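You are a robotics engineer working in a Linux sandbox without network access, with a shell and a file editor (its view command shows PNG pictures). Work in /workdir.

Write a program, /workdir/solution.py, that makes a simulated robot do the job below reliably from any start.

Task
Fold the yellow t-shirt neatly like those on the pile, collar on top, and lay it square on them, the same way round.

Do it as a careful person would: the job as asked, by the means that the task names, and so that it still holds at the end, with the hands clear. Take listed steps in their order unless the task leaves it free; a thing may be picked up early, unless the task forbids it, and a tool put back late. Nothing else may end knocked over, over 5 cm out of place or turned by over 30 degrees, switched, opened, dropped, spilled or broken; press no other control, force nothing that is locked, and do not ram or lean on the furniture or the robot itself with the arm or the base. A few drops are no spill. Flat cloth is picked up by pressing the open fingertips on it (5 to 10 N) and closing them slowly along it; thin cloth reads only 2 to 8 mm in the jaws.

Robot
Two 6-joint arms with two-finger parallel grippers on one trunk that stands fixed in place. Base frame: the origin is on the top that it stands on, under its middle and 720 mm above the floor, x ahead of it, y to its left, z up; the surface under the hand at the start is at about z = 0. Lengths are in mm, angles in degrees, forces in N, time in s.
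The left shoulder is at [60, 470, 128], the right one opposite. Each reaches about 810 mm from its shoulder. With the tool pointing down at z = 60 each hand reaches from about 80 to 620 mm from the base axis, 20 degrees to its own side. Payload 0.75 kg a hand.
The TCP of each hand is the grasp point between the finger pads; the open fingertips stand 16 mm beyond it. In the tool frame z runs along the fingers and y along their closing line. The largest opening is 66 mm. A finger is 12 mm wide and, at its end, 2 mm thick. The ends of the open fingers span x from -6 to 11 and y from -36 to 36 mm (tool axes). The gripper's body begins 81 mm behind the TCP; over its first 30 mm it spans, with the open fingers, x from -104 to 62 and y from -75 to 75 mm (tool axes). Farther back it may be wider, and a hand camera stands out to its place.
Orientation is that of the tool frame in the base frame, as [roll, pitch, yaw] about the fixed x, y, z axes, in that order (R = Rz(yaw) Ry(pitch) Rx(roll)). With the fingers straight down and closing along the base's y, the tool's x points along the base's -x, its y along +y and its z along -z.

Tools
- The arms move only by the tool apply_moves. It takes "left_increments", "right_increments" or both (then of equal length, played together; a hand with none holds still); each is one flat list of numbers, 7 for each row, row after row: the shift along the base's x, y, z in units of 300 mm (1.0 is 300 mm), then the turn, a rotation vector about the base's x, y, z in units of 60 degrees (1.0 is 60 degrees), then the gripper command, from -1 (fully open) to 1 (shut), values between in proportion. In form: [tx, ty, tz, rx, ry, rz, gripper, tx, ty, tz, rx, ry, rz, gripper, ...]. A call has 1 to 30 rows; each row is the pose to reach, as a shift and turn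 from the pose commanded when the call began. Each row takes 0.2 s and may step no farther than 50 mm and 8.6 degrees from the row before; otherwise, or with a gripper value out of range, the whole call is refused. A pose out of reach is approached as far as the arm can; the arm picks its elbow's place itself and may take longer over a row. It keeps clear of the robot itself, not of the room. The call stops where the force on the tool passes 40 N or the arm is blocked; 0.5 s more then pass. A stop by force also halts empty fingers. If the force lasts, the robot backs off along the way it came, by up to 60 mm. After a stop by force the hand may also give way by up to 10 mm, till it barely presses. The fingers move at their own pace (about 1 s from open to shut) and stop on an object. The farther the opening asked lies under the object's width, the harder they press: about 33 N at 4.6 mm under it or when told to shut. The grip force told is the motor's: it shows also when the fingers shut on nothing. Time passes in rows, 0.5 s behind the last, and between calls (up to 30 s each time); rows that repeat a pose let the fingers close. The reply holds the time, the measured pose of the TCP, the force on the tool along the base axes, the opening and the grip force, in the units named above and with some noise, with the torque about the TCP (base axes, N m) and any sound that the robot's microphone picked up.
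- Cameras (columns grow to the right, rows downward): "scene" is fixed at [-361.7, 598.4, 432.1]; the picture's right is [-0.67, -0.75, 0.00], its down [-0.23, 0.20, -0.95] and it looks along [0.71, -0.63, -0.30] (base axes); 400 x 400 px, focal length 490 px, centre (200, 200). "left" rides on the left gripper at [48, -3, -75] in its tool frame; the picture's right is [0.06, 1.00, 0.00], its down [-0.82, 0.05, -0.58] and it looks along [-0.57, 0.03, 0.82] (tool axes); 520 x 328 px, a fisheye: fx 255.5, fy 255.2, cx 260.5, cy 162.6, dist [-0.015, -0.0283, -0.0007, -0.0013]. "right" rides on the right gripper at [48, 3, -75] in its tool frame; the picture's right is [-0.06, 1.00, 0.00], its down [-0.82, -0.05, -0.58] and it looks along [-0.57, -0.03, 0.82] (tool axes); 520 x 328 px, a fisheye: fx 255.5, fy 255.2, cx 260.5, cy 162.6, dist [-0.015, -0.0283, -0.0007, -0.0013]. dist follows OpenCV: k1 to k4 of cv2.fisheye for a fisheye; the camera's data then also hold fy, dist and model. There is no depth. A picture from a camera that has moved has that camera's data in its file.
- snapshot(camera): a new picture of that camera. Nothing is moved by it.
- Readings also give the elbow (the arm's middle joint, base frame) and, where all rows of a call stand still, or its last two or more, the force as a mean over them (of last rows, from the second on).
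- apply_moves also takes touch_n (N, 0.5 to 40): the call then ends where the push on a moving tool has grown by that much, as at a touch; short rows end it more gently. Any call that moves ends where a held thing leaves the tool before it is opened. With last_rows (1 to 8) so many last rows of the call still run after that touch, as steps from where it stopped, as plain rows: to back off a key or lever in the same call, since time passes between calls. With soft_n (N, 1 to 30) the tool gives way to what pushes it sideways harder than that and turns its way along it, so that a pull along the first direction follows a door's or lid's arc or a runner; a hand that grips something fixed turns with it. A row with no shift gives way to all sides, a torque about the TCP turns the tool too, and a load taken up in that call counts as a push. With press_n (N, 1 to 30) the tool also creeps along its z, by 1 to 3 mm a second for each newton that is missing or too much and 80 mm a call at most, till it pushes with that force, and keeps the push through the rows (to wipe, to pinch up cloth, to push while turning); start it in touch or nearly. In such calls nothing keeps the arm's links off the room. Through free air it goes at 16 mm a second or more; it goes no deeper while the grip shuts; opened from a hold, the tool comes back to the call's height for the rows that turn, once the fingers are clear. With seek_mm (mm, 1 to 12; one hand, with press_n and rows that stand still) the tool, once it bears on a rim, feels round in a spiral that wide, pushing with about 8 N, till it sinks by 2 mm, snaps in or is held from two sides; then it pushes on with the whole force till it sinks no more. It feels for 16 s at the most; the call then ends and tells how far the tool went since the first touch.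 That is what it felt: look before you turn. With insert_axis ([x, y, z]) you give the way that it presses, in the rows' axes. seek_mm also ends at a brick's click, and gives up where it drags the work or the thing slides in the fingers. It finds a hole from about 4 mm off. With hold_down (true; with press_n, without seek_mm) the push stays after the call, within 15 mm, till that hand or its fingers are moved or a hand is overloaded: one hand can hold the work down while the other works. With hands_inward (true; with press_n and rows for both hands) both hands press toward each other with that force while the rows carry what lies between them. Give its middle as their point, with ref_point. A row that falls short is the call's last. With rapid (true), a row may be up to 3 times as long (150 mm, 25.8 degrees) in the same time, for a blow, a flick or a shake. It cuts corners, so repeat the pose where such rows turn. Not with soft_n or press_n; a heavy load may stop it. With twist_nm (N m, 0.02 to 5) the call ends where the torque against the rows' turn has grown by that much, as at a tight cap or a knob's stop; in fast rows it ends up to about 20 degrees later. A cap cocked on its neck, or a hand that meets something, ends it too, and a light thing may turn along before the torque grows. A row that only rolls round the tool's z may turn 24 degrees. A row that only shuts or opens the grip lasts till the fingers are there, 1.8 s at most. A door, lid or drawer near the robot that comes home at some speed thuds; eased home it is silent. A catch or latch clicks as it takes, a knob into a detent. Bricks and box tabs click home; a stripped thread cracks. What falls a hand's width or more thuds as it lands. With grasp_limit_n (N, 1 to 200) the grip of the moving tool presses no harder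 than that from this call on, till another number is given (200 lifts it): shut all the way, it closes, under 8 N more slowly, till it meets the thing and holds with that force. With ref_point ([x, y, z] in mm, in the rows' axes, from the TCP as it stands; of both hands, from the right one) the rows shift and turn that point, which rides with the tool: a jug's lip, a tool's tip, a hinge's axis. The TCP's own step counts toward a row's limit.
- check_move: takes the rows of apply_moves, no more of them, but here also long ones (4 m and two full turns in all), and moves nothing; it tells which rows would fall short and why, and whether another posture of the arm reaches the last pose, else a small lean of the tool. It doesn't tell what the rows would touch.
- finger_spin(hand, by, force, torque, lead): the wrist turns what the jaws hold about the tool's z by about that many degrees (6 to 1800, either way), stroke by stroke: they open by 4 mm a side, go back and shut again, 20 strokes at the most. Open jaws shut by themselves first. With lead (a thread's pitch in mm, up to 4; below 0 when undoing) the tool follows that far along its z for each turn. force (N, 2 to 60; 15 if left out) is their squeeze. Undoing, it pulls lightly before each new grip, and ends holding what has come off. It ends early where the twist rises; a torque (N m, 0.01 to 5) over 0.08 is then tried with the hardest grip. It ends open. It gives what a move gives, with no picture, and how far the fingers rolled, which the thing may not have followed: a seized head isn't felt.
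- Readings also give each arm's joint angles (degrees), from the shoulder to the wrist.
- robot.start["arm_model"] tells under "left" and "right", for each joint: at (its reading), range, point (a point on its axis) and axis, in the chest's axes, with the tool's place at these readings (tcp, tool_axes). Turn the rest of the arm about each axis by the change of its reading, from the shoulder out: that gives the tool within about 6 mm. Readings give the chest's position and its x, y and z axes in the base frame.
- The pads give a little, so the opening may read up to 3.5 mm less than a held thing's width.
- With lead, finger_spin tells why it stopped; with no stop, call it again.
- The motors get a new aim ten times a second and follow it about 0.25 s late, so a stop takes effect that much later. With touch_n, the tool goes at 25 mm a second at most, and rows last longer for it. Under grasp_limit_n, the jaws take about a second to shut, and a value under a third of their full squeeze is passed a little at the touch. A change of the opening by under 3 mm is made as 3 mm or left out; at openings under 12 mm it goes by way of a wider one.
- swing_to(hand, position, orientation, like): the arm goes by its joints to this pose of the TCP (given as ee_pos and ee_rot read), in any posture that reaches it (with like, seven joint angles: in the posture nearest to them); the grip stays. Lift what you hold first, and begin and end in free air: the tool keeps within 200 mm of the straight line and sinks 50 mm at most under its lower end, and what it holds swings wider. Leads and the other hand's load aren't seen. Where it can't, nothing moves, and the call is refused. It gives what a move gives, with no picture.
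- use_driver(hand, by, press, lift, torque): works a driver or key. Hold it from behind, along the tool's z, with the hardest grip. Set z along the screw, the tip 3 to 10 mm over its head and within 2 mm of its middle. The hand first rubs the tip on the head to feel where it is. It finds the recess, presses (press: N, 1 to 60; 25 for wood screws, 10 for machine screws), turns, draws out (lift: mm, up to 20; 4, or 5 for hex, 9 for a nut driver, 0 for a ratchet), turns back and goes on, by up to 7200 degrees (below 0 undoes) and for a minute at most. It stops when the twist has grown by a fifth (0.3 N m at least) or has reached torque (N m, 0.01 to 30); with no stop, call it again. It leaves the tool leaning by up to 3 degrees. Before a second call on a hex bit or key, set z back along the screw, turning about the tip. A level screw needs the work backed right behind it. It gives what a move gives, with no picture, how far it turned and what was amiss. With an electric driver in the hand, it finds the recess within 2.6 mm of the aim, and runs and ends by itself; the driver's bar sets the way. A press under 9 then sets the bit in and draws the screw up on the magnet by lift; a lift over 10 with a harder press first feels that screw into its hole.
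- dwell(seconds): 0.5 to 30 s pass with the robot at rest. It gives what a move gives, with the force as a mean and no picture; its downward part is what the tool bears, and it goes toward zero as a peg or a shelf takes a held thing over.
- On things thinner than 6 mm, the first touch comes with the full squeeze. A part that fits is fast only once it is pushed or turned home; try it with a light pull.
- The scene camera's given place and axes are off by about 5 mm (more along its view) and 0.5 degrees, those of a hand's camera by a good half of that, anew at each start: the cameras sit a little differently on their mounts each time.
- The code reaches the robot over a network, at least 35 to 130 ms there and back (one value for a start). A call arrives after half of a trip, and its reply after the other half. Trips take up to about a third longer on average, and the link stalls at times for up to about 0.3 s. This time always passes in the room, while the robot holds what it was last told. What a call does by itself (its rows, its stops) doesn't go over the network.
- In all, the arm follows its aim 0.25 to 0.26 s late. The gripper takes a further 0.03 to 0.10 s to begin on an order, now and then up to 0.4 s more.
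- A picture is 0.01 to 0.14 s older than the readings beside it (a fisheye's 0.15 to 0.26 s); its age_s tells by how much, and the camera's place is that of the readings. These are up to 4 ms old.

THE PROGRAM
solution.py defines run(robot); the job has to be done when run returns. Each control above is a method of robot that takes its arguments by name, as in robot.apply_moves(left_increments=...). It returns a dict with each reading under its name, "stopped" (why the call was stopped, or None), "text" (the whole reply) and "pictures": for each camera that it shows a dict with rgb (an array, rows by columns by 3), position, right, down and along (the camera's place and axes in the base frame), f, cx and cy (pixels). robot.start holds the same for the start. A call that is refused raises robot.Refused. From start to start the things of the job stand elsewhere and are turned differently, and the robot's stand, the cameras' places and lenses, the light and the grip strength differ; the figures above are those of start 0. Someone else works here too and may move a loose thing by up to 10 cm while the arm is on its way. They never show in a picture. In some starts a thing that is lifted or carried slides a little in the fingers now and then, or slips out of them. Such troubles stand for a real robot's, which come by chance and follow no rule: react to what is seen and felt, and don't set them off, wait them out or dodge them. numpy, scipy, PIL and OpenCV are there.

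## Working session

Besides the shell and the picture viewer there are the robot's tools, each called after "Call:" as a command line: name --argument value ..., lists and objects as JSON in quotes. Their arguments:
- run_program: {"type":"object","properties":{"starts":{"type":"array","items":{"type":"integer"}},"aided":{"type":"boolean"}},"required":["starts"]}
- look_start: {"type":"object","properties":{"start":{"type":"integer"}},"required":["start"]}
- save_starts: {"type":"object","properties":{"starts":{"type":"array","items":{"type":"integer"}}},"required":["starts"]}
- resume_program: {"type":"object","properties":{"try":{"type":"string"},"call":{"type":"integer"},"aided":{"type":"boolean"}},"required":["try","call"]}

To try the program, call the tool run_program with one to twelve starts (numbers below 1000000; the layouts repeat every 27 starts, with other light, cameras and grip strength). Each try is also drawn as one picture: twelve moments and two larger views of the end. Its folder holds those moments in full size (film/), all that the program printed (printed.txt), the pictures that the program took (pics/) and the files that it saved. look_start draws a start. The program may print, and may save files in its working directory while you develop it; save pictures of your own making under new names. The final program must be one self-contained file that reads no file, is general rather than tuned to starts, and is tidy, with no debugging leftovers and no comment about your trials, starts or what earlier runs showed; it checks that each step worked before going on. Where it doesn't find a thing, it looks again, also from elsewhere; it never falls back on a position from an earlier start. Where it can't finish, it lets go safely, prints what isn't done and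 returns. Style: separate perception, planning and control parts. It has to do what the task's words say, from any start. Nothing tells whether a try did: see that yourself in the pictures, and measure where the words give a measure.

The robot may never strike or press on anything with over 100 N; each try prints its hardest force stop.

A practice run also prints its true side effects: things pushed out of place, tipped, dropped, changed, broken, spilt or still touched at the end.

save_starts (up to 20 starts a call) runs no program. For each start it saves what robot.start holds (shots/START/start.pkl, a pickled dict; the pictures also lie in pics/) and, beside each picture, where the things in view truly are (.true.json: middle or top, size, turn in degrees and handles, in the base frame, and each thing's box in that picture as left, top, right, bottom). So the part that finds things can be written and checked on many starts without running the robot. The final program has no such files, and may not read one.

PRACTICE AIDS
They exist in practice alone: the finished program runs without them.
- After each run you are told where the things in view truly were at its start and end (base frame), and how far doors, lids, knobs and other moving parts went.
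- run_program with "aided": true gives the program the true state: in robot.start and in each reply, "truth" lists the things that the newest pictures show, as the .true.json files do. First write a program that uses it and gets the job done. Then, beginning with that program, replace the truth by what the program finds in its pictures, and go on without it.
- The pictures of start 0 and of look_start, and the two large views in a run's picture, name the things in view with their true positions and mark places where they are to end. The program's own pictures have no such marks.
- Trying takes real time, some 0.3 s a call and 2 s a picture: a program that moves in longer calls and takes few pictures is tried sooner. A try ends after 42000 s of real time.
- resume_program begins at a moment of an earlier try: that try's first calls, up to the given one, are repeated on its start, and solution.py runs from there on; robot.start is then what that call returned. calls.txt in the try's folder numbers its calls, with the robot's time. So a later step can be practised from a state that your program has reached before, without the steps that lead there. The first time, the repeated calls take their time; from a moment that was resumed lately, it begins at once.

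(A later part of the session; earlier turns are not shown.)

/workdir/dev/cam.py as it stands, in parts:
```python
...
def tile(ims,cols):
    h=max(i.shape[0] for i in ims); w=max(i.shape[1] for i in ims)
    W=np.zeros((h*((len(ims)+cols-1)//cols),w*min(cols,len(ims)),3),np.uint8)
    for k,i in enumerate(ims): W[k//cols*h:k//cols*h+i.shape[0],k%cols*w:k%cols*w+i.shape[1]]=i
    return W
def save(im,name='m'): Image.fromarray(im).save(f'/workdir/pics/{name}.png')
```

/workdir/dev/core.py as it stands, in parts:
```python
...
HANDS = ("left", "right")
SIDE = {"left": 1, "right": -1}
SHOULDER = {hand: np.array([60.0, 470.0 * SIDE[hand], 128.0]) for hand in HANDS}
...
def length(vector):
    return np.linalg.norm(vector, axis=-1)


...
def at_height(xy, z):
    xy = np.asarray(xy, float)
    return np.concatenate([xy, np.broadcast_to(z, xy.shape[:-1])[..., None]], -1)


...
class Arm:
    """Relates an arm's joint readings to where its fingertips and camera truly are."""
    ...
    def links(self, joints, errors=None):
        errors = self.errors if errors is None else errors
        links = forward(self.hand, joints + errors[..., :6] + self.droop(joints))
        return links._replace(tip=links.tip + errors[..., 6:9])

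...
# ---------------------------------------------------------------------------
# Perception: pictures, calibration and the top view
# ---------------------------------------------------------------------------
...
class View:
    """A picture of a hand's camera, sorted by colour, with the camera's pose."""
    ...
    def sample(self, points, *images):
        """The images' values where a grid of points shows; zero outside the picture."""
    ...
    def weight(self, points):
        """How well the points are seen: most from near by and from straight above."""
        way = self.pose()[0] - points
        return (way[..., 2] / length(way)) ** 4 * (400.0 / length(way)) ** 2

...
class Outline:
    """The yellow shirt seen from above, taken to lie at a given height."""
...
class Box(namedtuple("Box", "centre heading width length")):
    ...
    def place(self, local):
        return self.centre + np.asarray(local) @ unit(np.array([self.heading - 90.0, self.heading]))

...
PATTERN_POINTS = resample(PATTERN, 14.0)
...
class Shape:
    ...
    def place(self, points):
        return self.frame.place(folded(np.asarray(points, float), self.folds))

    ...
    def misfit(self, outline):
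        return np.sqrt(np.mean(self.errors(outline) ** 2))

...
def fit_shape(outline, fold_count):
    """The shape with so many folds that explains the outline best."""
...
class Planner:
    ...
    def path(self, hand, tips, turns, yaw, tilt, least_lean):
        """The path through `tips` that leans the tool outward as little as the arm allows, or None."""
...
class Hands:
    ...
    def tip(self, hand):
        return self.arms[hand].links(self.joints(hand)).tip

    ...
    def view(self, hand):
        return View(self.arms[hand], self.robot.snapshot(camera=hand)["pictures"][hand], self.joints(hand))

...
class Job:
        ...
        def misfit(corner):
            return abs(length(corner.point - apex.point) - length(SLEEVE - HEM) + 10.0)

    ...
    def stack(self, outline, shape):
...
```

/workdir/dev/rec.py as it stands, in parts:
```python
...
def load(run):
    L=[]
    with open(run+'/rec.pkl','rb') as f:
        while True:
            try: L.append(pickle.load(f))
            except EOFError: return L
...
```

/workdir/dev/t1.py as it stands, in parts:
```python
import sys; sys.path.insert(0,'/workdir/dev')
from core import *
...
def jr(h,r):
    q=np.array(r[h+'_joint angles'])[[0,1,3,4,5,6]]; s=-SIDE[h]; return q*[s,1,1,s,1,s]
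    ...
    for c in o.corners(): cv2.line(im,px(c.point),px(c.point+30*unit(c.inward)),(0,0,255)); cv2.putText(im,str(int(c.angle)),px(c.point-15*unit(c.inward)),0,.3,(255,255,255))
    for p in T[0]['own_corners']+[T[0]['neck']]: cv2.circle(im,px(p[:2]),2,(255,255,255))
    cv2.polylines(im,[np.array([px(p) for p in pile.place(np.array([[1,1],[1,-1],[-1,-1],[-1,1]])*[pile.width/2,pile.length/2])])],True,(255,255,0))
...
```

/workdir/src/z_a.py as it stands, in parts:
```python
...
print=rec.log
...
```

```bash
cd /workdir; cat > dev/rv.py <<'E'
"""viewer for recorded runs"""
import sys,glob; sys.path.insert(0,'/workdir/dev')
from core import *
import rec
from cam import tile,save
from t1 import jr
def looks(run):
    """list of (look record, views, tag of the step before, tag of the step after, plan after)"""
    L=rec.load(run); out=[]; snaps=[]; read=None; tag='start'
    for e in L:
        if e['kind']=='call':
            if e['name']=='snapshot':
                c=e['args']['camera']
                if c!='scene': snaps.append((c,e['reply']['pictures'][c],read))
            else: read=e['reply']
        elif e['kind']=='look':
            out.append(dict(e,snaps=snaps[-e['nviews']:],before=tag,plans=[]))
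        elif e['kind']=='plan':
            tag=e['tag']
            if out: out[-1]['plans'].append(e)
    return out
def views(k):
    if 'V' not in k:
        arms={h:Arm(h) for h in HANDS}
        for h in HANDS: arms[h].errors=k['errors'][h]
        k['V']=[View(arms[c],p,jr(c,r)) for c,p,r in k['snaps']]
        for v,p in zip(k['V'],k['play']): v.play=p
    return k['V']
class Top:
    def __init__(s,V,h=3,x=(80,680),y=(-250,430),res=2.,power=2):
        s.x,s.y,s.res=x,y,res
        X,Y=np.meshgrid(np.arange(x[1],x[0],-res),np.arange(y[1],y[0],-res),indexing='ij'); P=at_height(np.stack([X,Y],-1),h); acc=0;tot=0
        for v in V:
            rgb,o=v.sample(P,v.picture['rgb'],v.open); w=(v.weight(P)**power*(o>.99))[...,None]; acc=acc+rgb*w; tot=tot+w
        s.im=np.ascontiguousarray((acc/(tot+1e-30)).astype(np.uint8))
    def px(s,p): return (int(round((s.y[1]-p[1])/s.res)),int(round((s.x[1]-p[0])/s.res)))
    def truth(s,T):
        for p,t in zip(T['own_corners']+[T['neck']],'0123n'):
            cv2.circle(s.im,s.px(p),2,(255,0,255)); cv2.putText(s.im,t,s.px(np.array(p[:2])-[0,6]),0,.4,(0,0,255))
    def text(s,t): cv2.putText(s.im,t,(3,12),0,.4,(255,255,255))
    def plan(s,e):
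        for h,(tips,tools) in e['paths'].items():
            a=tips[0,:2]; y=tools[0][:2,1]; cv2.line(s.im,s.px(a-23*y),s.px(a+23*y),(255,0,0) if h=='left' else (0,0,255),1)
    def poly(s,P,col=(255,255,255),closed=True): cv2.polylines(s.im,[np.array([s.px(p) for p in P])],closed,col)
def scenes(run,lo=0,hi=999):
    return [(e['n'],e['tag'],e['reply']['pictures']['scene']['rgb']) for e in rec.load(run) if e['kind']=='call' and e['name']=='snapshot' and e['args']['camera']=='scene' and lo<=e['n']<=hi]
def runs(n): return sorted(glob.glob(f'/workdir/runs/{n:03d}_*'),key=lambda r:int(r.split('start')[1]))
def sheet(n,sel,cols,name='a',starts=None,**kw):
    ims=[]
    for r in runs(n):
        if starts and int(r.split('start')[1]) not in starts: continue
        for i,k in enumerate(looks(r)):
            if sel(i,k):
                t=Top(views(k),k['height'],**kw)
                if k['truth']: t.truth(k['truth'])
                t.text(f"{r.split('start')[1]}#{i} {k['before']}")
                for e in k['plans']: t.plan(e)
                ims.append(t.im)
    save(tile(ims,cols),name); return len(ims)
E
cd dev; python3 -c "
from rv import *
print(sheet(17,lambda i,k:k['before']=='drag',8,res=2.8,x=(100,620),y=(-150,420)))
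print(sheet(17,lambda i,k:k['before'] in('lay_by_ends','lay_by_side'),7,name='b',res=2.8,x=(120,660),y=(-250,400)))"
```

```text
52
38
```

View /workdir/pics/a.png

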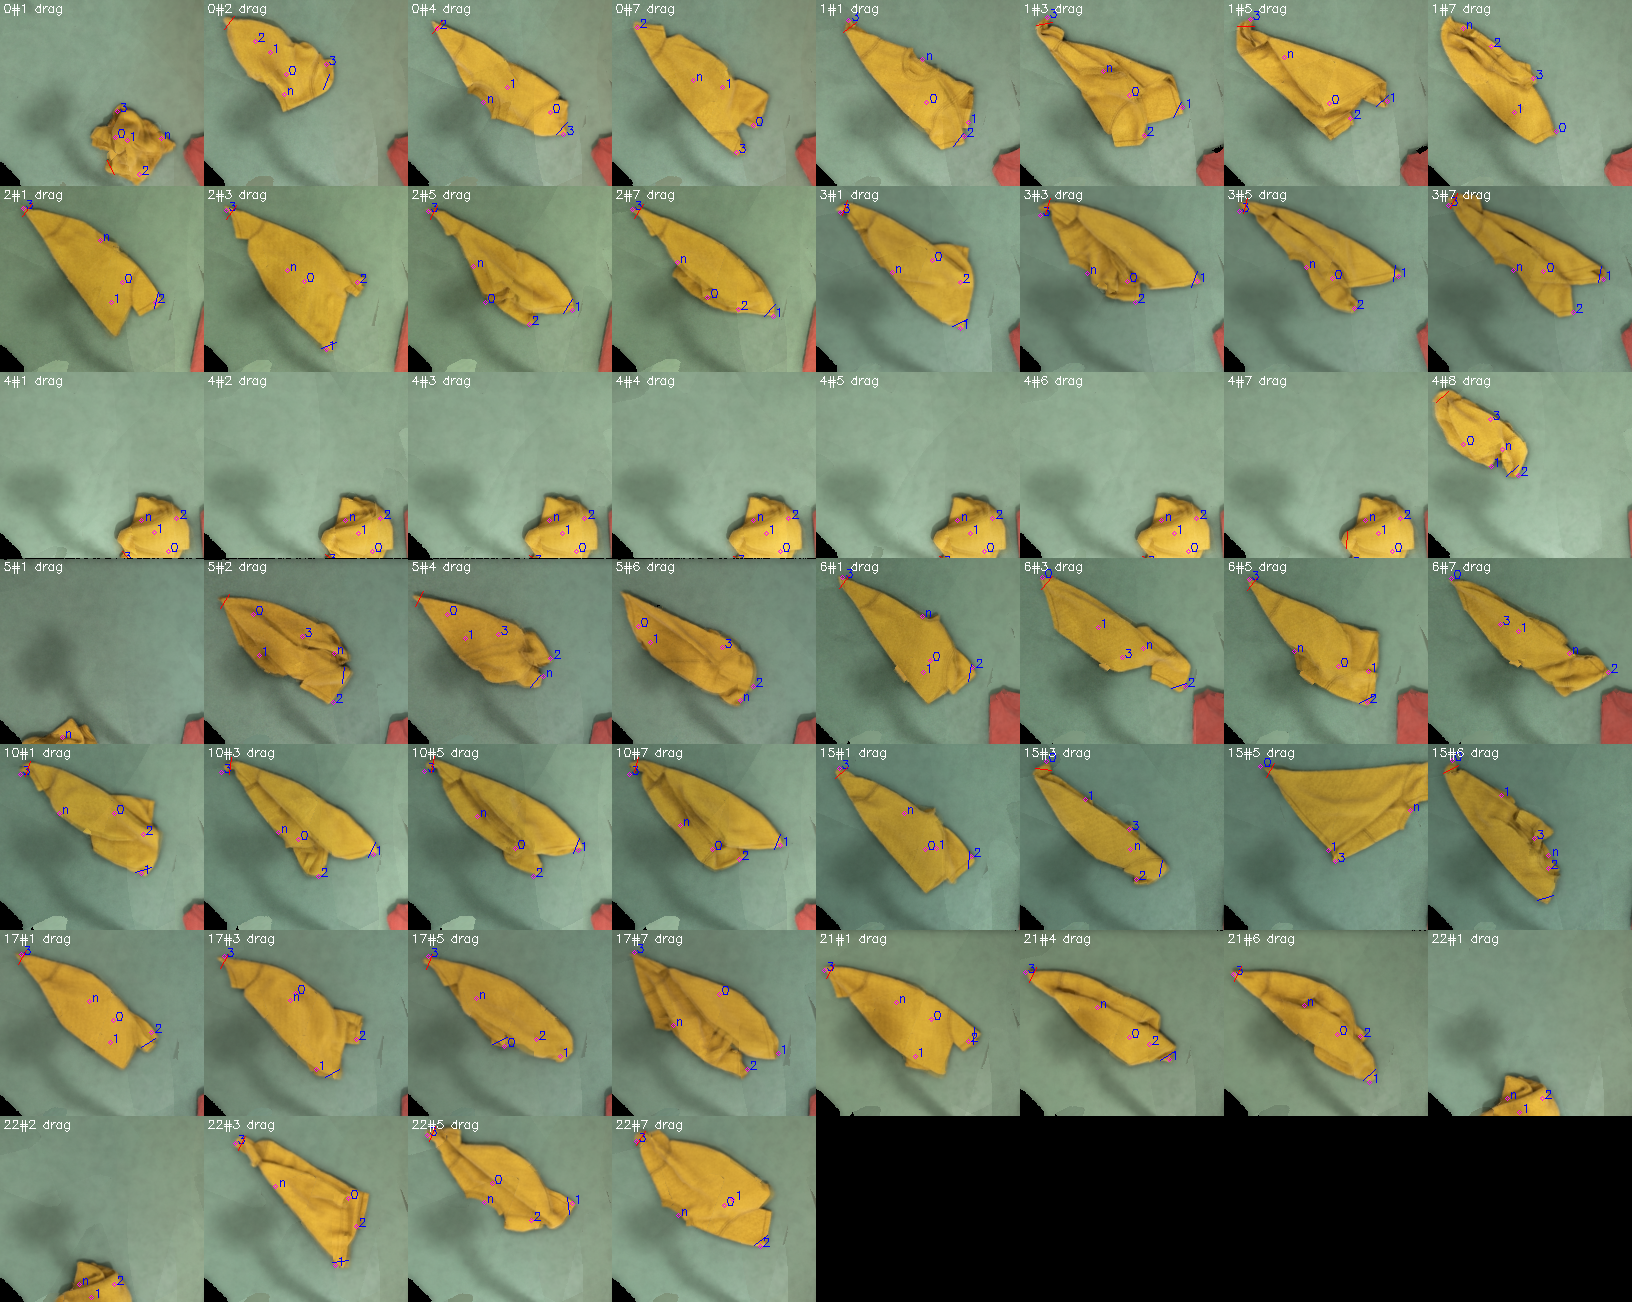

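View /workdir/pics/b.png

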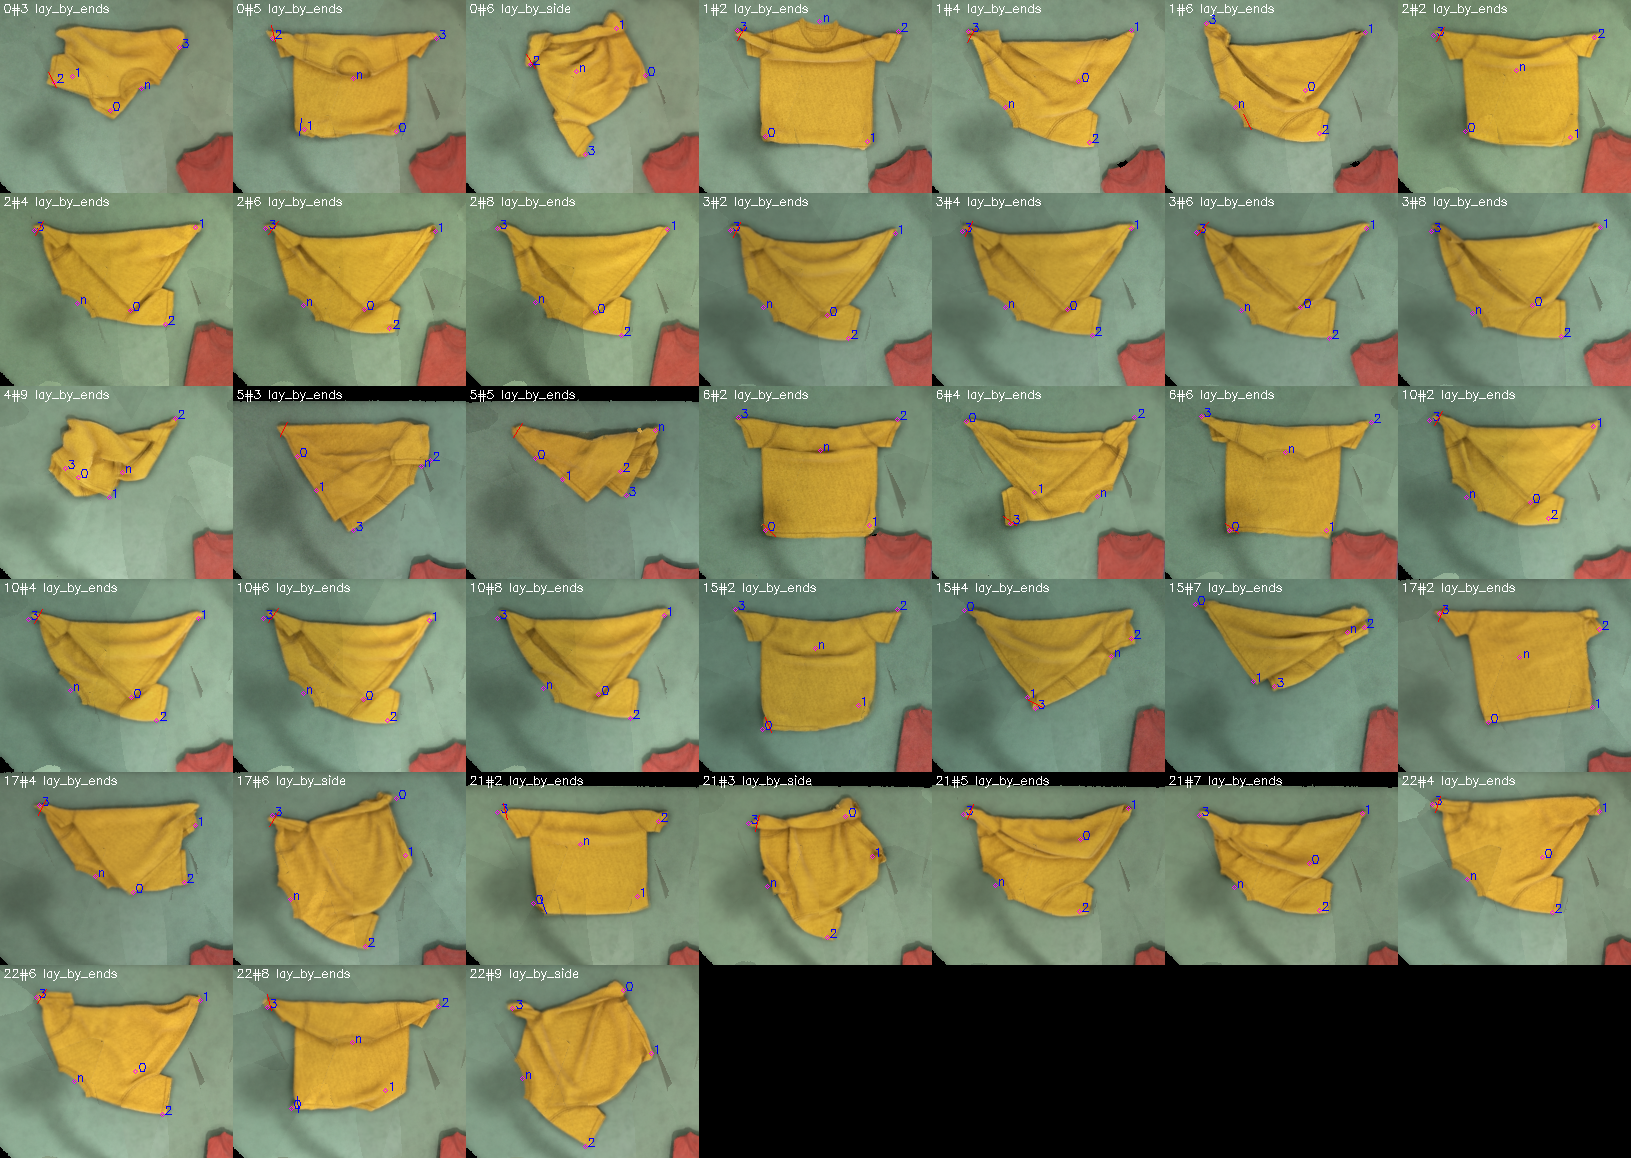

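```bash
cd /workdir; for i in 0 5 22 4; do echo "== $i"; grep -v "^ truth" runs/017_start$i/log.txt | head -16 | cut -c1-330; done; echo; for i in 1 3 6 10 15 17 21; do echo "== $i"; grep -v "^ truth" runs/017_start$i/log.txt | sed -n 3,7p | cut -c1-130; done
```

```text
== 0
layout 0 0 1 True
STEP drag call 37 real 165
  shift [ -2.5 -10. ]
  [40] t=58.4 real 26 l [ 97.5 230.1  17.8] F[-0.7  3.3 17.5] w46.0 
  [41] t=64.1 real 353 l [ 98.6 228.2  17.4] F[ 2.3  1.8 16.1] w2.4 
  [43] t=68.9 real 143 l [227.8  31.2 488.9] F[-1.6  3.9 -5.3] w0.4 stopped in row 18 (left hand): the held thing left the tool; the commanded pose is now the measured one
SETBACK stopped in row 18 (left hand): the held thing left the tool; the commanded pose is now the measured one
  [45] t=71.1 real 25 l [227.3  31.8 488. ] F[-1.8  3.  -4.7] w45.8 r [ 432.7 -128.5  374. ] F[-0.3 -0.2 -0.9] w66.0 
STEP drag call 63 real 812
  shift [0.  2.5]
  [66] t=99.4 real 20 l [149.7 116.7  15.4] F[ 0.1  0.9 12.1] w45.8 
  [67] t=100.3 real 24 l [149.7 116.7  15.4] F[-1.   3.6 16.3] w45.8 
  [68] t=105.9 real 172 l [148.9 115.9  15.2] F[-1.   3.2 14.2] w5.9 
  [70] t=110.5 real 179 l [253.5   3.7 512.5] F[-2.1  4.5 -6. ] w3.1 
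  [72] t=114.9 real 123 l [552.8 352.3  19. ] F[-6.4  0.9  0.9] w3.1 
  [74] t=116.8 real 41 l [552.7 352.1  69.3] F[ 0.1 -0.5 -2.8] w46.2 
== 5
layout 5 0 1 False
STEP drag call 42 real 175
  shift [-1.2 -3.8]
  [45] t=64.1 real 102 l [ 15.9 297.5  18.6] F[ 2.3 -1.3 25.3] w45.6 
  [46] t=66.3 real 223 l [ 11.4 298.1  18.6] F[-2.7 -2.5 25.6] w3.5 
  [48] t=67.6 real 85 l [ 33.3 342.3  77.1] F[-1.6 -2.8 -1.4] w3.1  left hand out of reach, approached as far as the arm can:row 3 (row 3: the arm would meet the robot's body; short by 17.0 mm and 2.0 degrees)
SETBACK a hand fell short of its path
  [50] t=69.4 real 67 l [ 33.9 337.8  96. ] F[ 0.  -3.5  0.5] w45.6 r [ 399.6 -174.4  289.4] F[-2.8 -2.2 -1.8] w65.9 
STEP drag call 68 real 1347
  shift [ 0.  -6.2]
  [71] t=95.6 real 64 l [-43.9 297.3  20. ] F[ 2.3  4.3 25. ] w44.9 
  [72] t=101.2 real 158 l [-46.3 293.2  20.3] F[-1.7 -2.1 21.7] w2.3 
  [74] t=106.3 real 196 l [251.2  -5.6 516.7] F[-1.9  4.5 -6. ] w2.0 
  [76] t=110.7 real 94 l [506.  378.2  24.2] F[ 0.2 -0.3  1.1] w2.0 
  [78] t=112.6 real 23 l [502.7 378.7  74.6] F[ 0.3 -0.1 -3. ] w46.0 
apex is 3 251.0 true hem [463. 282.] nearest corner Corner(point=array([508.2, 374.3]), inward=np.float64(-123.42854654361587), angle=np.float64(71.49754761815564)) mine None
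== 22
layout 22 90 1 False
STEP drag call 36 real 152
SETBACK the shirt is no longer where it was seen
STEP drag call 49 real 216
  shift [ -1.2 -17.5]
  [52] t=74.6 real 70 l [ 73.2 245.9  20.6] F[-0.4  1.8  5.3] w46.0 stopped in row 4 (left hand): the force on the tool passed its limit at 41 N (the readings are from after the stop); the commanded pose is now the measured one
SETBACK stopped in row 4 (left hand): the force on the tool passed its limit at 41 N (the readings are from after the stop); the commanded pose is now the measured one
  [53] t=75.8 real 60 l [ 73.7 233.6  49.8] F[-0.4 -2.  -1.5] w46.0 r [ 432.8 -131.   372.5] F[-0.3 -0.7 -0.3] w66.0 
STEP drag call 64 real 466
  shift [ -6.2 -18.8]
  [67] t=97.1 real 22 l [ 49.6 241.3  19.7] F[ 0.4 10.2 33.5] w45.4 
  [68] t=99.5 real 83 l [ 45.  236.3  19.9] F[-3.2  1.4 27.5] w3.2 
  [70] t=104.4 real 160 l [247.5 -18.  518.1] F[-0.3  0.   0.3] w3.0 
  [72] t=108.8 real 122 l [549.1 327.8  19.3] F[-6.   1.8  3.1] w2.8 
  [74] t=111.7 real 82 l [550.4 328.7  67.6] F[ 0.2 -0.2 -2. ] w45.8 
apex is 3 9.0 true hem [391.  18.] nearest corner Corner(point=array([400.1, -37.4]), inward=np.float64(118.85703653861292), angle=np.float64(101.63534635467607)) mine None
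== 4
layout 4 -90 1 True
STEP drag call 42 real 182
  shift [-3.8  0. ]
  [46] t=66.0 real 33 l [102.9  83.2  14.4] F[-0.2  2.4  6. ] w45.8 
  [47] t=71.6 real 261 l [100.8  82.5  14.1] F[-1.3  0.6  5.9] w7.2 
SETBACK row 9 steps farther than a row can; nothing moved
  [49] t=74.1 real 70 l [100.6  72.6  58.9] F[ 0.  -4.4 -1.4] w46.0 r [ 399.4 -174.4  289.6] F[-2.  -1.4 -2.1] w66.0 
STEP drag call 67 real 681
  shift [-3.8  1.2]
  [71] t=109.8 real 21 l [96.5 76.8 14. ] F[-0.1  2.9  6.9] w46.2 
  [72] t=112.1 real 71 l [93.5 76.6 13.9] F[0.1 1.4 7. ] w4.0 
SETBACK row 10 steps farther than a row can; nothing moved
  [74] t=114.5 real 62 l [91.  64.9 57.6] F[-0.9 -3.2 -1. ] w45.6 r [ 399.2 -174.1  289.5] F[-2.6 -2.  -1.5] w66.0 
STEP drag call 86 real 950
  shift [-6.2  6.2]
  [90] t=144.3 real 20 l [90.8 68.5 20.6] F[ 1.7  0.9 11.5] w45.2 

== 1
  shift [ -2.5 -12.5]
  [40] t=62.2 real 35 l [ 94.9 262.4  18.3] F[ 0.6  3.9 23.3] w45.4 
  [41] t=67.8 real 261 l [ 90.2 257.2  18.4] F[-3.5 -0.1 20.8] w2.5 
  [43] t=73.8 real 170 l [199.8  77.  456. ] F[ 1.5 -6.   6. ] w2.5 
  [45] t=75.9 real 50 l [248.2 -12.7 525.5] F[-2.2  5.3 -7.1] w2.5 
== 3
  shift [ 0.  -1.2]
  [39] t=56.6 real 18 l [153.8 188.2  20.7] F[ 0.1  1.5 10.4] w45.9 
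  [40] t=62.2 real 252 l [151.8 186.   20.1] F[-1.9 -0.5 10.4] w3.9 
  [42] t=66.6 real 130 l [251.5   7.5 514. ] F[-2.7  4.7 -6.4] w3.9 
  [44] t=71.0 real 125 l [548.9 351.6  25.7] F[-6.2  1.6  0.2] w3.9 
== 6
  shift [-1.2  2.5]
  [45] t=56.5 real 20 l [ 90.2 263.6  16.5] F[-0.6  3.4 18.3] w45.8 
  [46] t=62.0 real 272 l [ 87.7 259.6  17.1] F[-2.7  0.9 16.5] w3.2 
  [48] t=66.7 real 147 l [251.5  -5.  523.8] F[-2.6  4.8 -5.8] w3.2 
  [50] t=71.0 real 126 l [563.3 346.9  18.6] F[-5.7  0.7  1.8] w3.2 
== 10
  shift [-1.2  1.2]
  [40] t=57.1 real 21 l [197.6 148.   17.8] F[ 0.4  1.7 12.6] w46.1 
  [41] t=59.1 real 125 l [193.4 145.2  17.8] F[-1.1 -0.2 10.8] w3.7 
  [43] t=63.5 real 188 l [262.6  10.9 503.7] F[-0.8  4.8 -7.1] w3.5 
  [45] t=67.9 real 136 l [542.8 361.3  21.3] F[-7.3  1.   2.4] w3.5 
== 15
  shift [-1.2  5. ]
  [46] t=59.4 real 68 l [110.9 253.3  20.3] F[-1.5  3.2 25.4] w45.6 
  [47] t=64.9 real 285 l [113.3 251.6  19.9] F[ 3.1 -0.3 21.2] w3.7 
  [49] t=70.5 real 177 l [253.4   6.7 522.8] F[-3.1  5.1 -7.4] w2.8 
  [51] t=75.0 real 113 l [554.8 358.2  22.2] F[-6.5  1.1  1.9] w2.8 
== 17
  shift [-1.2  0. ]
  [45] t=62.2 real 31 l [ 93.3 199.3  18.4] F[-0.6  1.8 13.5] w45.9 
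  [46] t=67.9 real 282 l [ 90.4 196.3  18.6] F[-1.2 -1.8 12.5] w5.0 
  [48] t=72.5 real 146 l [247.4  -2.9 523.6] F[-1.6  4.6 -6. ] w4.7 
  [50] t=77.0 real 134 l [546.6 353.8  21.1] F[-4.2  0.   1.6] w4.7 
== 21
  shift [ 0.  -2.5]
  [45] t=59.4 real 24 l [  8.4 287.4  20.4] F[ 1.6  2.7 22.5] w45.2 
  [46] t=65.0 real 275 l [  5.  285.2  20.2] F[-1.4 -0.3 18.6] w7.0 
  [48] t=69.7 real 150 l [261.7   1.6 508.8] F[-2.9  5.7 -8.1] w3.7 
  [50] t=74.2 real 127 l [498.1 394.5  23.5] F[-0.6 -0.4  1.4] w3.6 
```

```bash
cd /workdir/dev; python3 -c "
from rv import *
print(sheet(17,lambda i,k:i==0,6,res=1.3,x=(-80,330),y=(-140,340)))
ims=[]
for s in (0,17,21,22):
    S=[x for x in scenes(f'/workdir/runs/017_start{s}') if x[1]=='lay_by_side']
    ims+=[x[2] for x in S[:4]]
save(tile(ims,4),'b')"
```

```text
12
```

View /workdir/pics/a.png

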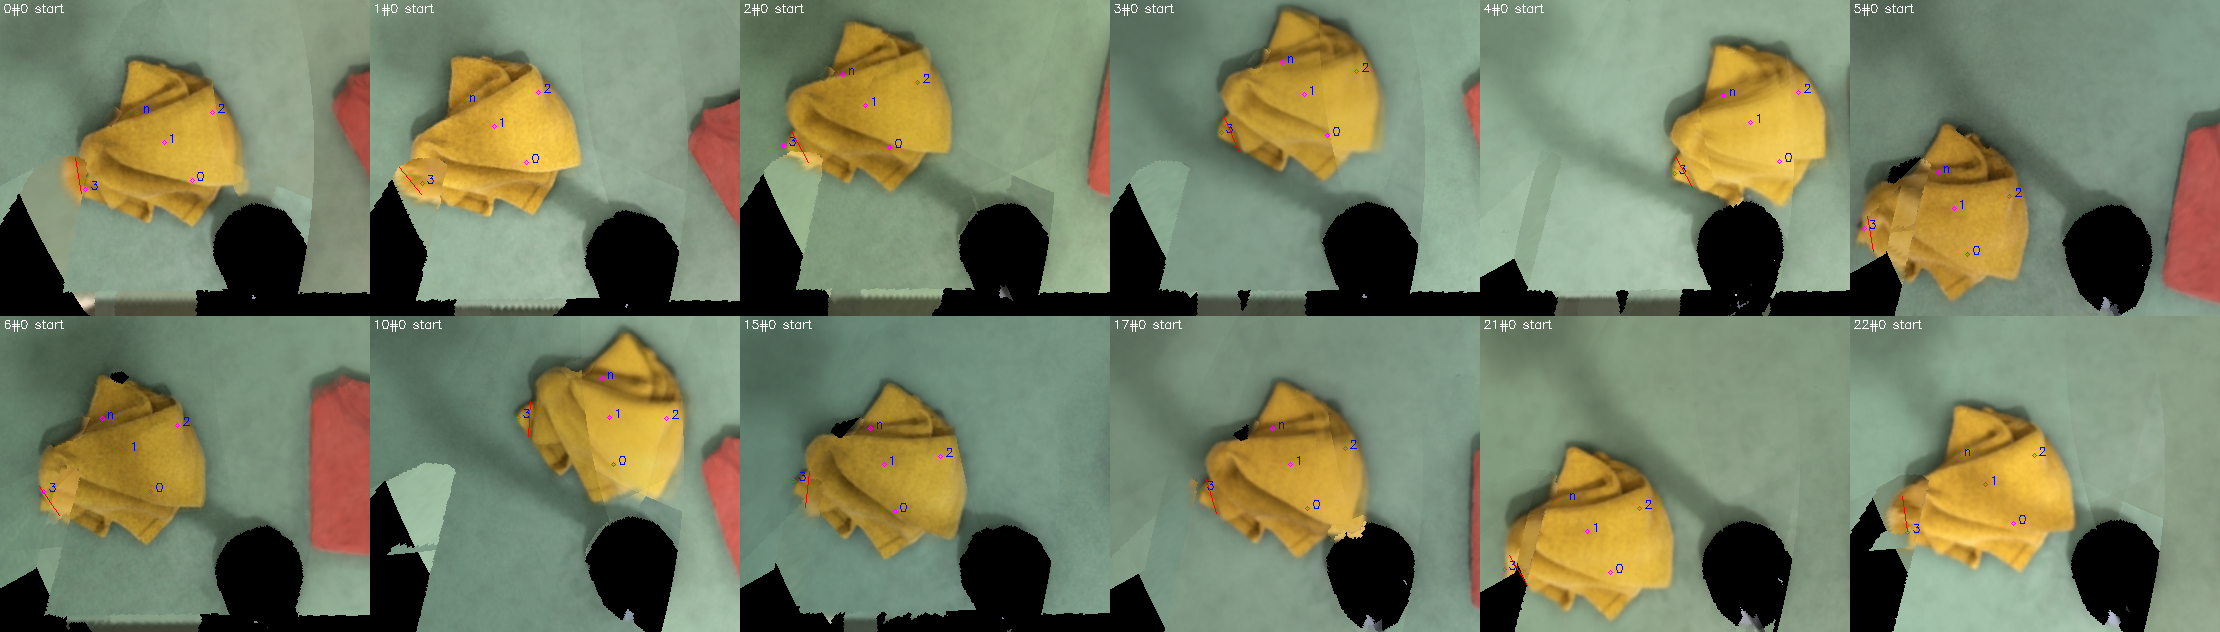

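View /workdir/pics/b.png

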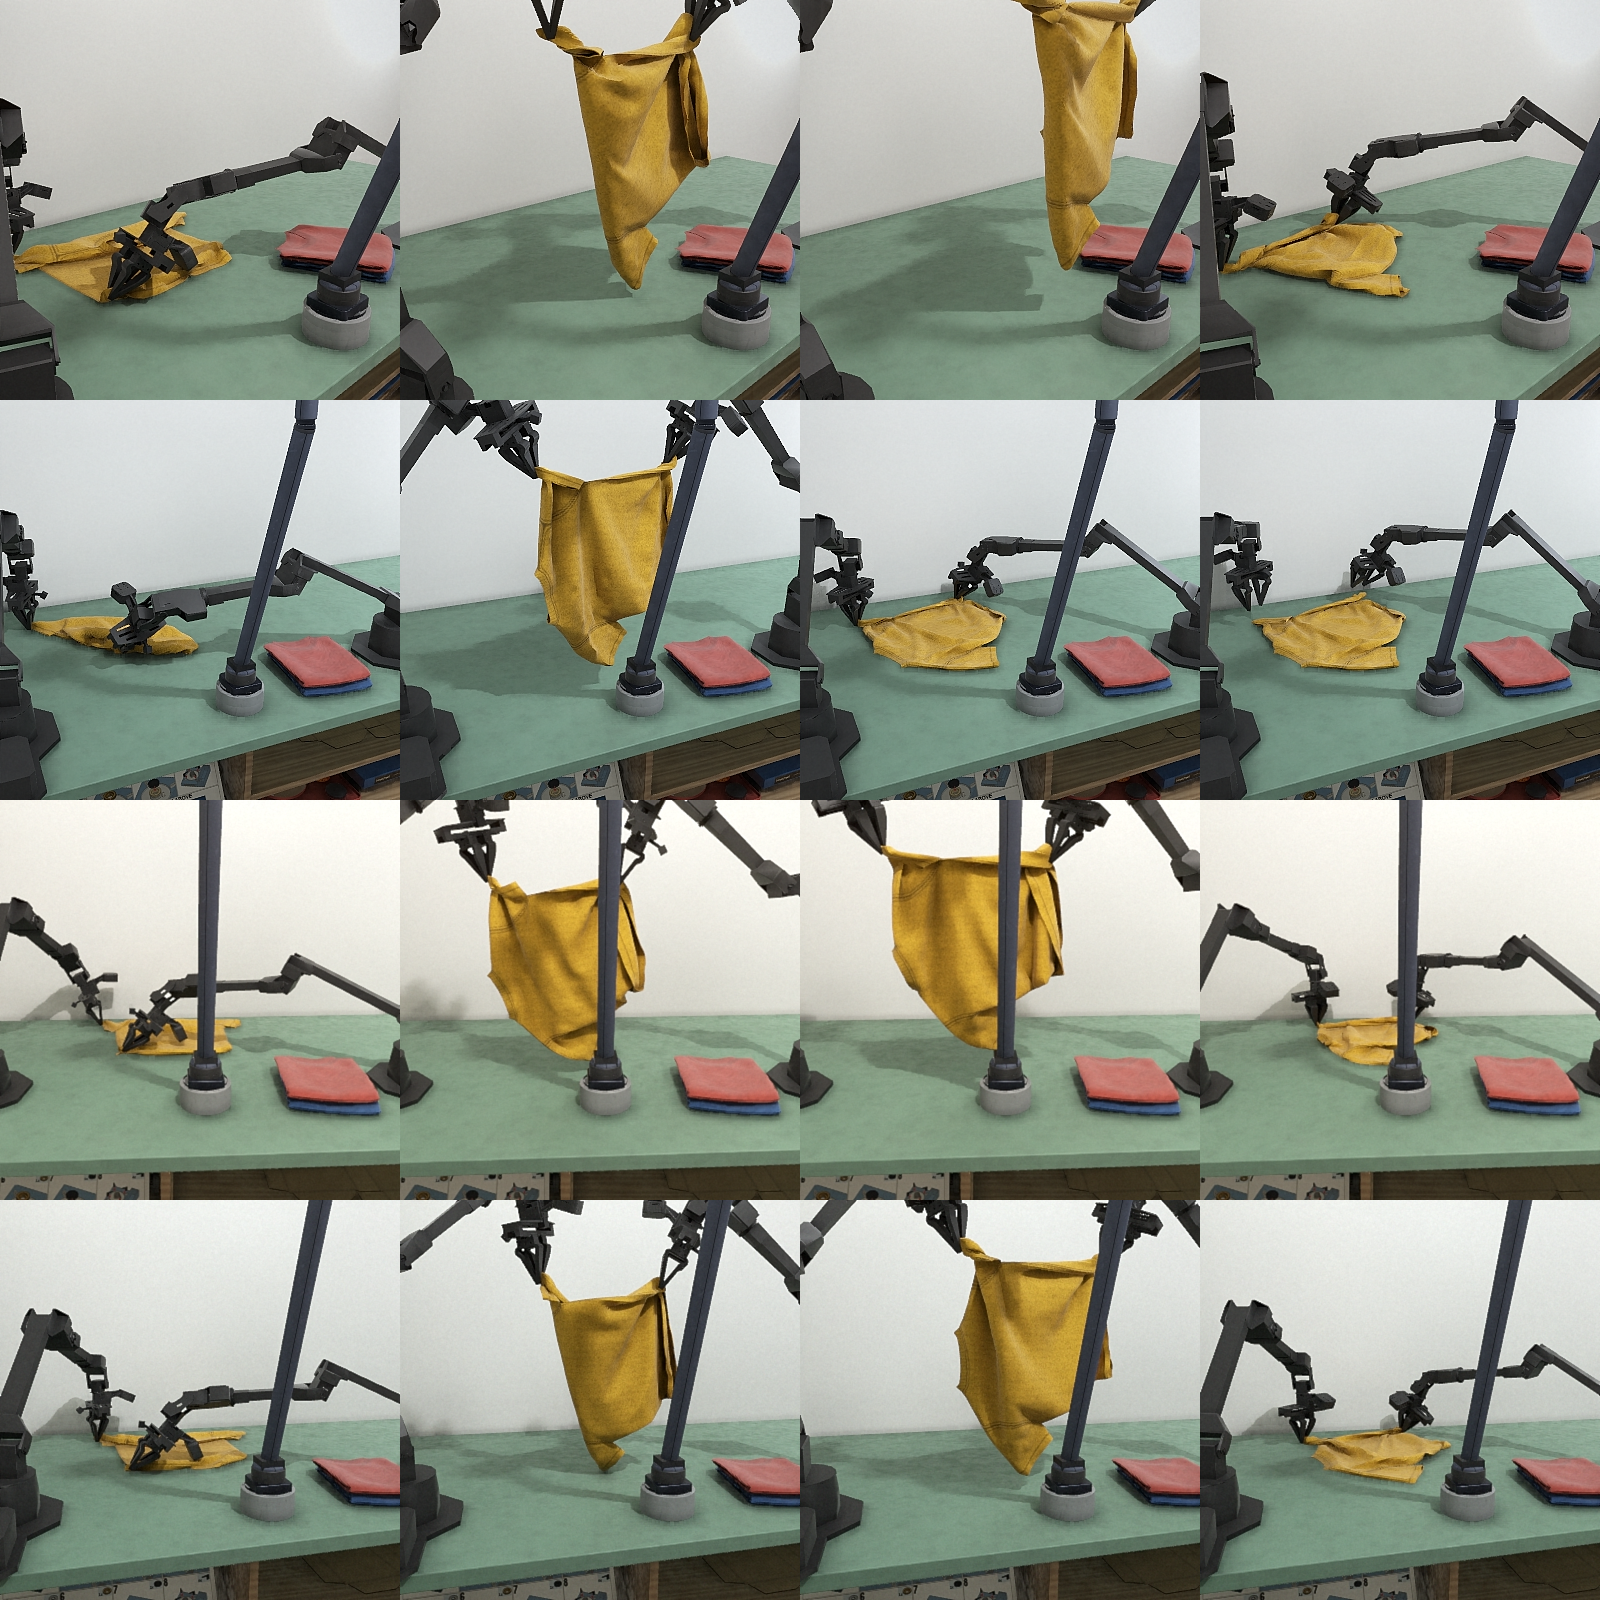

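```bash
cd /workdir/dev; cat > /tmp/p.py <<'E'
import sys; sys.path.insert(0,'/workdir/dev')
from rv import *
np.set_printoptions(precision=1,suppress=True,linewidth=200)
rows=[]
for r in runs(17):
    L=rec.load(r); err=[e for e in L if e['kind']=='look'][0]['errors']; arms={h:Arm(h) for h in HANDS}
    for h in HANDS: arms[h].errors=err[h]
    C=[e for e in L if e['kind']=='call' and e['name']=='apply_moves']
    for i,e in enumerate(C):
        for h in HANDS:
            a=e['args'].get(h+'_increments')
            if a and len(a)==7 and a[6]>.99:
                j=i-1; dz=0
                while C[j]['args'][h+'_increments'][-1]>-.99: dz+=C[j]['args'][h+'_increments'][-5]*300; j-=1
                hv=arms[h].links(jr(h,C[j]['reply'])); pr=arms[h].links(jr(h,C[i-1]['reply'])); cl=arms[h].links(jr(h,e['reply']))
                rows.append([int(r.split('start')[1]),SIDE[h],length(pr.tip[:2]-SHOULDER[h][:2]),np.degrees(np.arccos(-pr.tool[2,2])),i-1-j,pr.tip[2],pr.tip[2]-hv.tip[2]-dz,C[i-1]['reply'][h+'_wrist_force'][2]-C[j]['reply'][h+'_wrist_force'][2],e['reply'][h+'_grip_width'],e['reply']['time_s']-C[i-1]['reply']['time_s'],length((pr.tip-hv.tip)[:2]),length((cl.tip-pr.tip)[:2]),abs(pr.tool[2,1])*57])
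R=np.array(rows); R=R[np.argsort(R[:,2])]
print('start side r tilt calls ztip heldup F w dt dxy closeshift roll'); print(R[::2])
for s in np.unique(R[:,0]): print(s,[ (R[(R[:,0]==s)&(R[:,1]==k),5].mean().round(1),R[(R[:,0]==s)&(R[:,1]==k),5].std().round(1)) for k in(1,-1)])
E
python3 /tmp/p.py 2>&1 | sed 's/np.float64//g'
```

```text
start side r tilt calls ztip heldup F w dt dxy closeshift roll
[[  5.    1.  164.2  42.1   1.    1.6   7.1  23.4   3.5   2.2   5.6   4.4   0.2]
 [  6.    1.  197.7   0.4   1.   -0.6   4.5  17.2   3.2   5.5   3.9   4.8   0.4]
 [  5.    1.  203.    1.6   1.    2.    7.4  23.9   2.3   5.6  14.9   5.    1.6]
 [  2.    1.  225.5   0.6   1.    0.2   5.5  15.9   6.5   5.6  10.2   3.9   0.2]
 [  0.    1.  246.8   0.3   1.   -0.1   4.9  15.9   2.4   5.7  13.5   2.4   0. ]
 [  3.    1.  305.8   0.2   1.   -0.8   4.3   9.6   3.9   5.6   4.8   3.1   0. ]
 [ 15.    1.  323.6   0.1   1.   -1.9   3.2   5.5   5.9   5.6   3.6   1.6   0.1]
 [  6.    1.  362.    0.6   1.   -0.9   4.2  13.    3.4   5.6   3.    2.2   0.3]
 [  0.    1.  368.8   0.2   2.   -2.3   5.3  13.7   5.9   5.6   2.3   1.1   0.1]
 [  4.    1.  399.2  34.8   1.   -1.5   2.6   4.2   7.2   5.6   6.6   2.4   0.2]
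 [  4.    1.  400.3  28.1   1.    0.3   5.4  10.    4.    5.6  10.3   1.5   0.3]
 [  4.    1.  405.2  28.3   1.    0.1   5.1   7.    3.4   2.2   9.3   2.1   0.3]
 [  4.    1.  409.9  28.2   1.    0.4   5.5   8.9   4.6   5.6   9.8   2.2   0.6]
 [ 15.    1.  439.7  21.3   1.    1.6   6.5  12.    7.1   5.5   4.7   0.8   0.3]
 [ 21.    1.  448.4   0.4   1.   -2.2   2.9   1.4   2.8   5.6   3.4   1.5   0.3]
 [  5.    1.  453.1   0.4   1.   -1.9   3.2   7.    2.3   5.6   5.    2.2   0.4]
 [ 17.    1.  481.4   0.9   1.   -2.3   2.7   3.7   3.1   5.7   2.4   1.3   0.9]
 [  6.   -1.  492.7   0.3   1.   -0.4   4.7   4.7   4.8   5.5   4.5   3.1   0.1]
 [  2.   -1.  494.4   0.8   2.   -3.3   3.4   4.6   2.3   1.4   7.4   4.8   0.4]
 [  4.    1.  497.4   0.7   1.   -0.8   4.2   2.5   7.    5.6   1.2   1.1   0.6]
 [ 15.    1.  497.8   0.7   2.   -3.8   5.   12.7   3.1   5.6   6.3   3.1   0.6]
 [  1.    1.  500.3   0.9   1.   -1.6   3.4   0.6   3.6   5.6   9.    1.5   0.2]
 [ 10.   -1.  501.4   0.5   1.   -1.6   3.4   7.7   2.4   5.7   4.9   1.2   0.1]
 [  0.   -1.  501.8   0.8   1.   -1.6   3.4   6.    3.5   5.6   3.1   6.1   0.4]
 [  0.    1.  502.7   0.8   1.   -0.7   4.3   9.6   3.1   5.6   6.4   4.1   0.6]
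 [  2.    1.  503.5   0.5   2.   -3.5   3.3   0.5   3.2   1.8  10.9   0.9   0.4]
 [ 15.    1.  504.   59.5   3.  493.6  -3.8   0.5   3.4   0.8 203.   14.2  12.4]
 [  6.    1.  506.5   0.7   1.    0.4   5.5   4.6   3.1   5.6   6.    3.2   0.5]
 [  1.    1.  507.2   0.8   2.   -4.8   4.6   8.    4.2   5.6   2.5   5.3   0.3]
 [ 10.    1.  508.7   0.6   1.   -1.    3.9   7.6   3.5   2.    4.2   2.4   0.6]
 [ 21.   -1.  511.4   0.6   1.    1.7   6.8  11.2   3.3   5.6   4.3   5.4   0.1]
 [  0.    1.  511.8   0.7   1.   -0.3   4.7   5.    3.1   2.2   9.    2.7   0.6]
 [  3.    1.  513.6   0.6   2.   -4.7   2.7   0.3   3.    2.1   1.4   0.6   0.6]
 [  3.    1.  514.1   0.6   1.   -0.6   4.5   1.9   3.    1.4   2.8   1.6   0.5]
 [  2.   -1.  515.    0.4   3.   -1.3   5.1   6.5   4.4   2.2   8.7   5.9   0.1]
 [  3.   -1.  515.8   0.7   2.   -3.9   5.    7.2   3.6   5.7   7.6   3.5   0.2]
 [ 10.   -1.  516.7   0.5   1.   -1.6   3.4   5.6   4.5   5.6   4.6   1.9   0. ]
 [ 15.    1.  518.3   0.7   2.   -4.    4.1   3.4   3.1   1.3  10.1   3.5   0.7]
 [ 10.    1.  518.8   0.7   1.   -0.9   4.1   4.7   2.9   5.7   4.5   2.8   0.7]
 [  6.   -1.  519.9   0.3   1.   -0.9   4.2   7.8   4.2   2.2   6.2   1.3   0.1]
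 [ 21.    1.  521.3  20.8   1.    0.4   5.1  10.6   3.6   1.8   2.8   4.7   0.3]
 [  6.   -1.  521.6   0.4   1.   -0.5   4.6   4.3   4.5   5.6   8.7   2.1   0.3]
 [ 22.    1.  522.4   0.4   1.   -0.4   4.6   9.2   2.8   2.    6.7   2.3   0.4]
 [ 22.   -1.  523.5   0.2   1.    3.1   8.1  10.6   5.2   5.6   8.5   1.6   0.2]
 [ 15.   -1.  524.6   0.4   2.    1.3   4.5   9.7   5.3   5.6   8.1   4.    0.1]
 [ 21.   -1.  525.8   0.5   1.    2.    7.    9.4   2.9   1.8   5.4   1.7   0.5]
 [  3.    1.  526.5   0.5   2.   -6.8   2.6   3.9   2.7   1.5   0.7   1.6   0.5]
 [  1.   -1.  527.1   0.7   1.   -2.1   2.9   0.9   3.4   5.6   3.3   4.    0.1]
 [ 10.    1.  530.3   0.7   1.   -1.1   3.9   7.9   3.    1.5   2.8   3.3   0.7]
 [  3.    1.  531.4   0.5   1.   -1.9   3.2   2.1   3.    1.4   5.2   1.1   0.5]
 [ 22.   -1.  535.5   0.1   1.    2.9   7.9   6.9   4.8   5.6   9.    3.2   0.1]
 [  3.    1.  535.7   0.6   2.   -4.5   3.    1.6   3.3   5.7   9.9   1.2   0.6]
 [  2.    1.  536.2   0.4   2.   -6.9   3.6  10.2   3.4   1.4   4.2   1.4   0.4]
 [ 17.    1.  539.5   0.6   1.   -0.3   4.7   1.8   3.1   1.5   2.3   0.6   0.6]
 [ 22.   -1.  542.8   0.3   1.    2.6   7.6   5.7   2.6   2.    8.1   1.7   0. ]
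 [  1.    1.  543.6   0.5   2.   -4.7   4.5  10.1   3.4   1.4   8.1   2.3   0.5]
 [ 22.    1.  544.3   0.8   1.   -0.5   4.5   5.3   2.8   1.4   5.6   2.8   0.8]
 [ 22.    1.  548.7   0.9   1.   -0.9   4.2   1.2   2.8   1.4   7.7   0.5   0.9]
 [  2.   -1.  555.9   0.7   2.   -3.2   4.5   6.5   2.8   1.8   7.8   3.2   0.6]
 [  5.   -1.  579.1   0.8   1.    1.    6.    6.5   5.5   5.6   7.6   0.4   0.2]
 [  0.   -1.  644.4  20.1   1.    2.7   7.7   2.6   3.7   2.2  10.2   2.3   0.2]
 [ 21.   -1.  700.8  41.9   1.    6.5  11.6   5.1   6.6   1.8  14.2   2.9   0.6]
 [  0.   -1.  726.   40.8   1.    1.    6.    2.3   4.4   2.2   6.    3.5   0.6]]
0.0 [((-0.4), (1.3)), ((0.7), (1.8))]
1.0 [((-2.0), (2.0)), ((-2.3), (0.1))]
2.0 [((-5.3), (2.3)), ((-2.5), (0.8))]
3.0 [((-4.0), (2.4)), ((-3.1), (1.0))]
4.0 [((-0.3), (0.9)), ((5.1), (0.0))]
5.0 [((-0.4), (1.7)), ((0.9), (0.1))]
6.0 [((0.1), (0.9)), ((-0.6), (0.2))]
10.0 [((-0.9), (0.3)), ((-1.2), (0.5))]
15.0 [((60.6), (163.7)), ((1.6), (0.3))]
17.0 [((-1.8), (1.2)), ((3.1), (4.0))]
21.0 [((-1.1), (1.6)), ((3.4), (1.9))]
22.0 [((0.2), (1.3)), ((3.8), (1.5))]
```

```bash
cd /workdir/dev; cat > /tmp/f.py <<'E'
import sys; sys.path.insert(0,'/workdir/dev')
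from rv import *
ims=[]
for r in runs(17):
    for i,k in enumerate(looks(r)):
        if k['before']=='lay_by_ends':
            o=Outline(views(k),3.); s=fit_shape(o,1); t=Top(views(k),3,res=2.8,x=(150,690),y=(-250,400))
            t.poly(s.place(PATTERN_POINTS)); t.poly(o.points,(255,0,0))
            t.text(f"{r.split('start')[1]}#{i} {s.misfit(o):.1f} f{s.folds[0][0]%360:.0f},{s.folds[0][1]:.0f} A{o.area/1000:.0f}"); ims.append(t.im)
save(tile(ims,7),'a')
E
python3 /tmp/f.py
```

```text
(no output)
```

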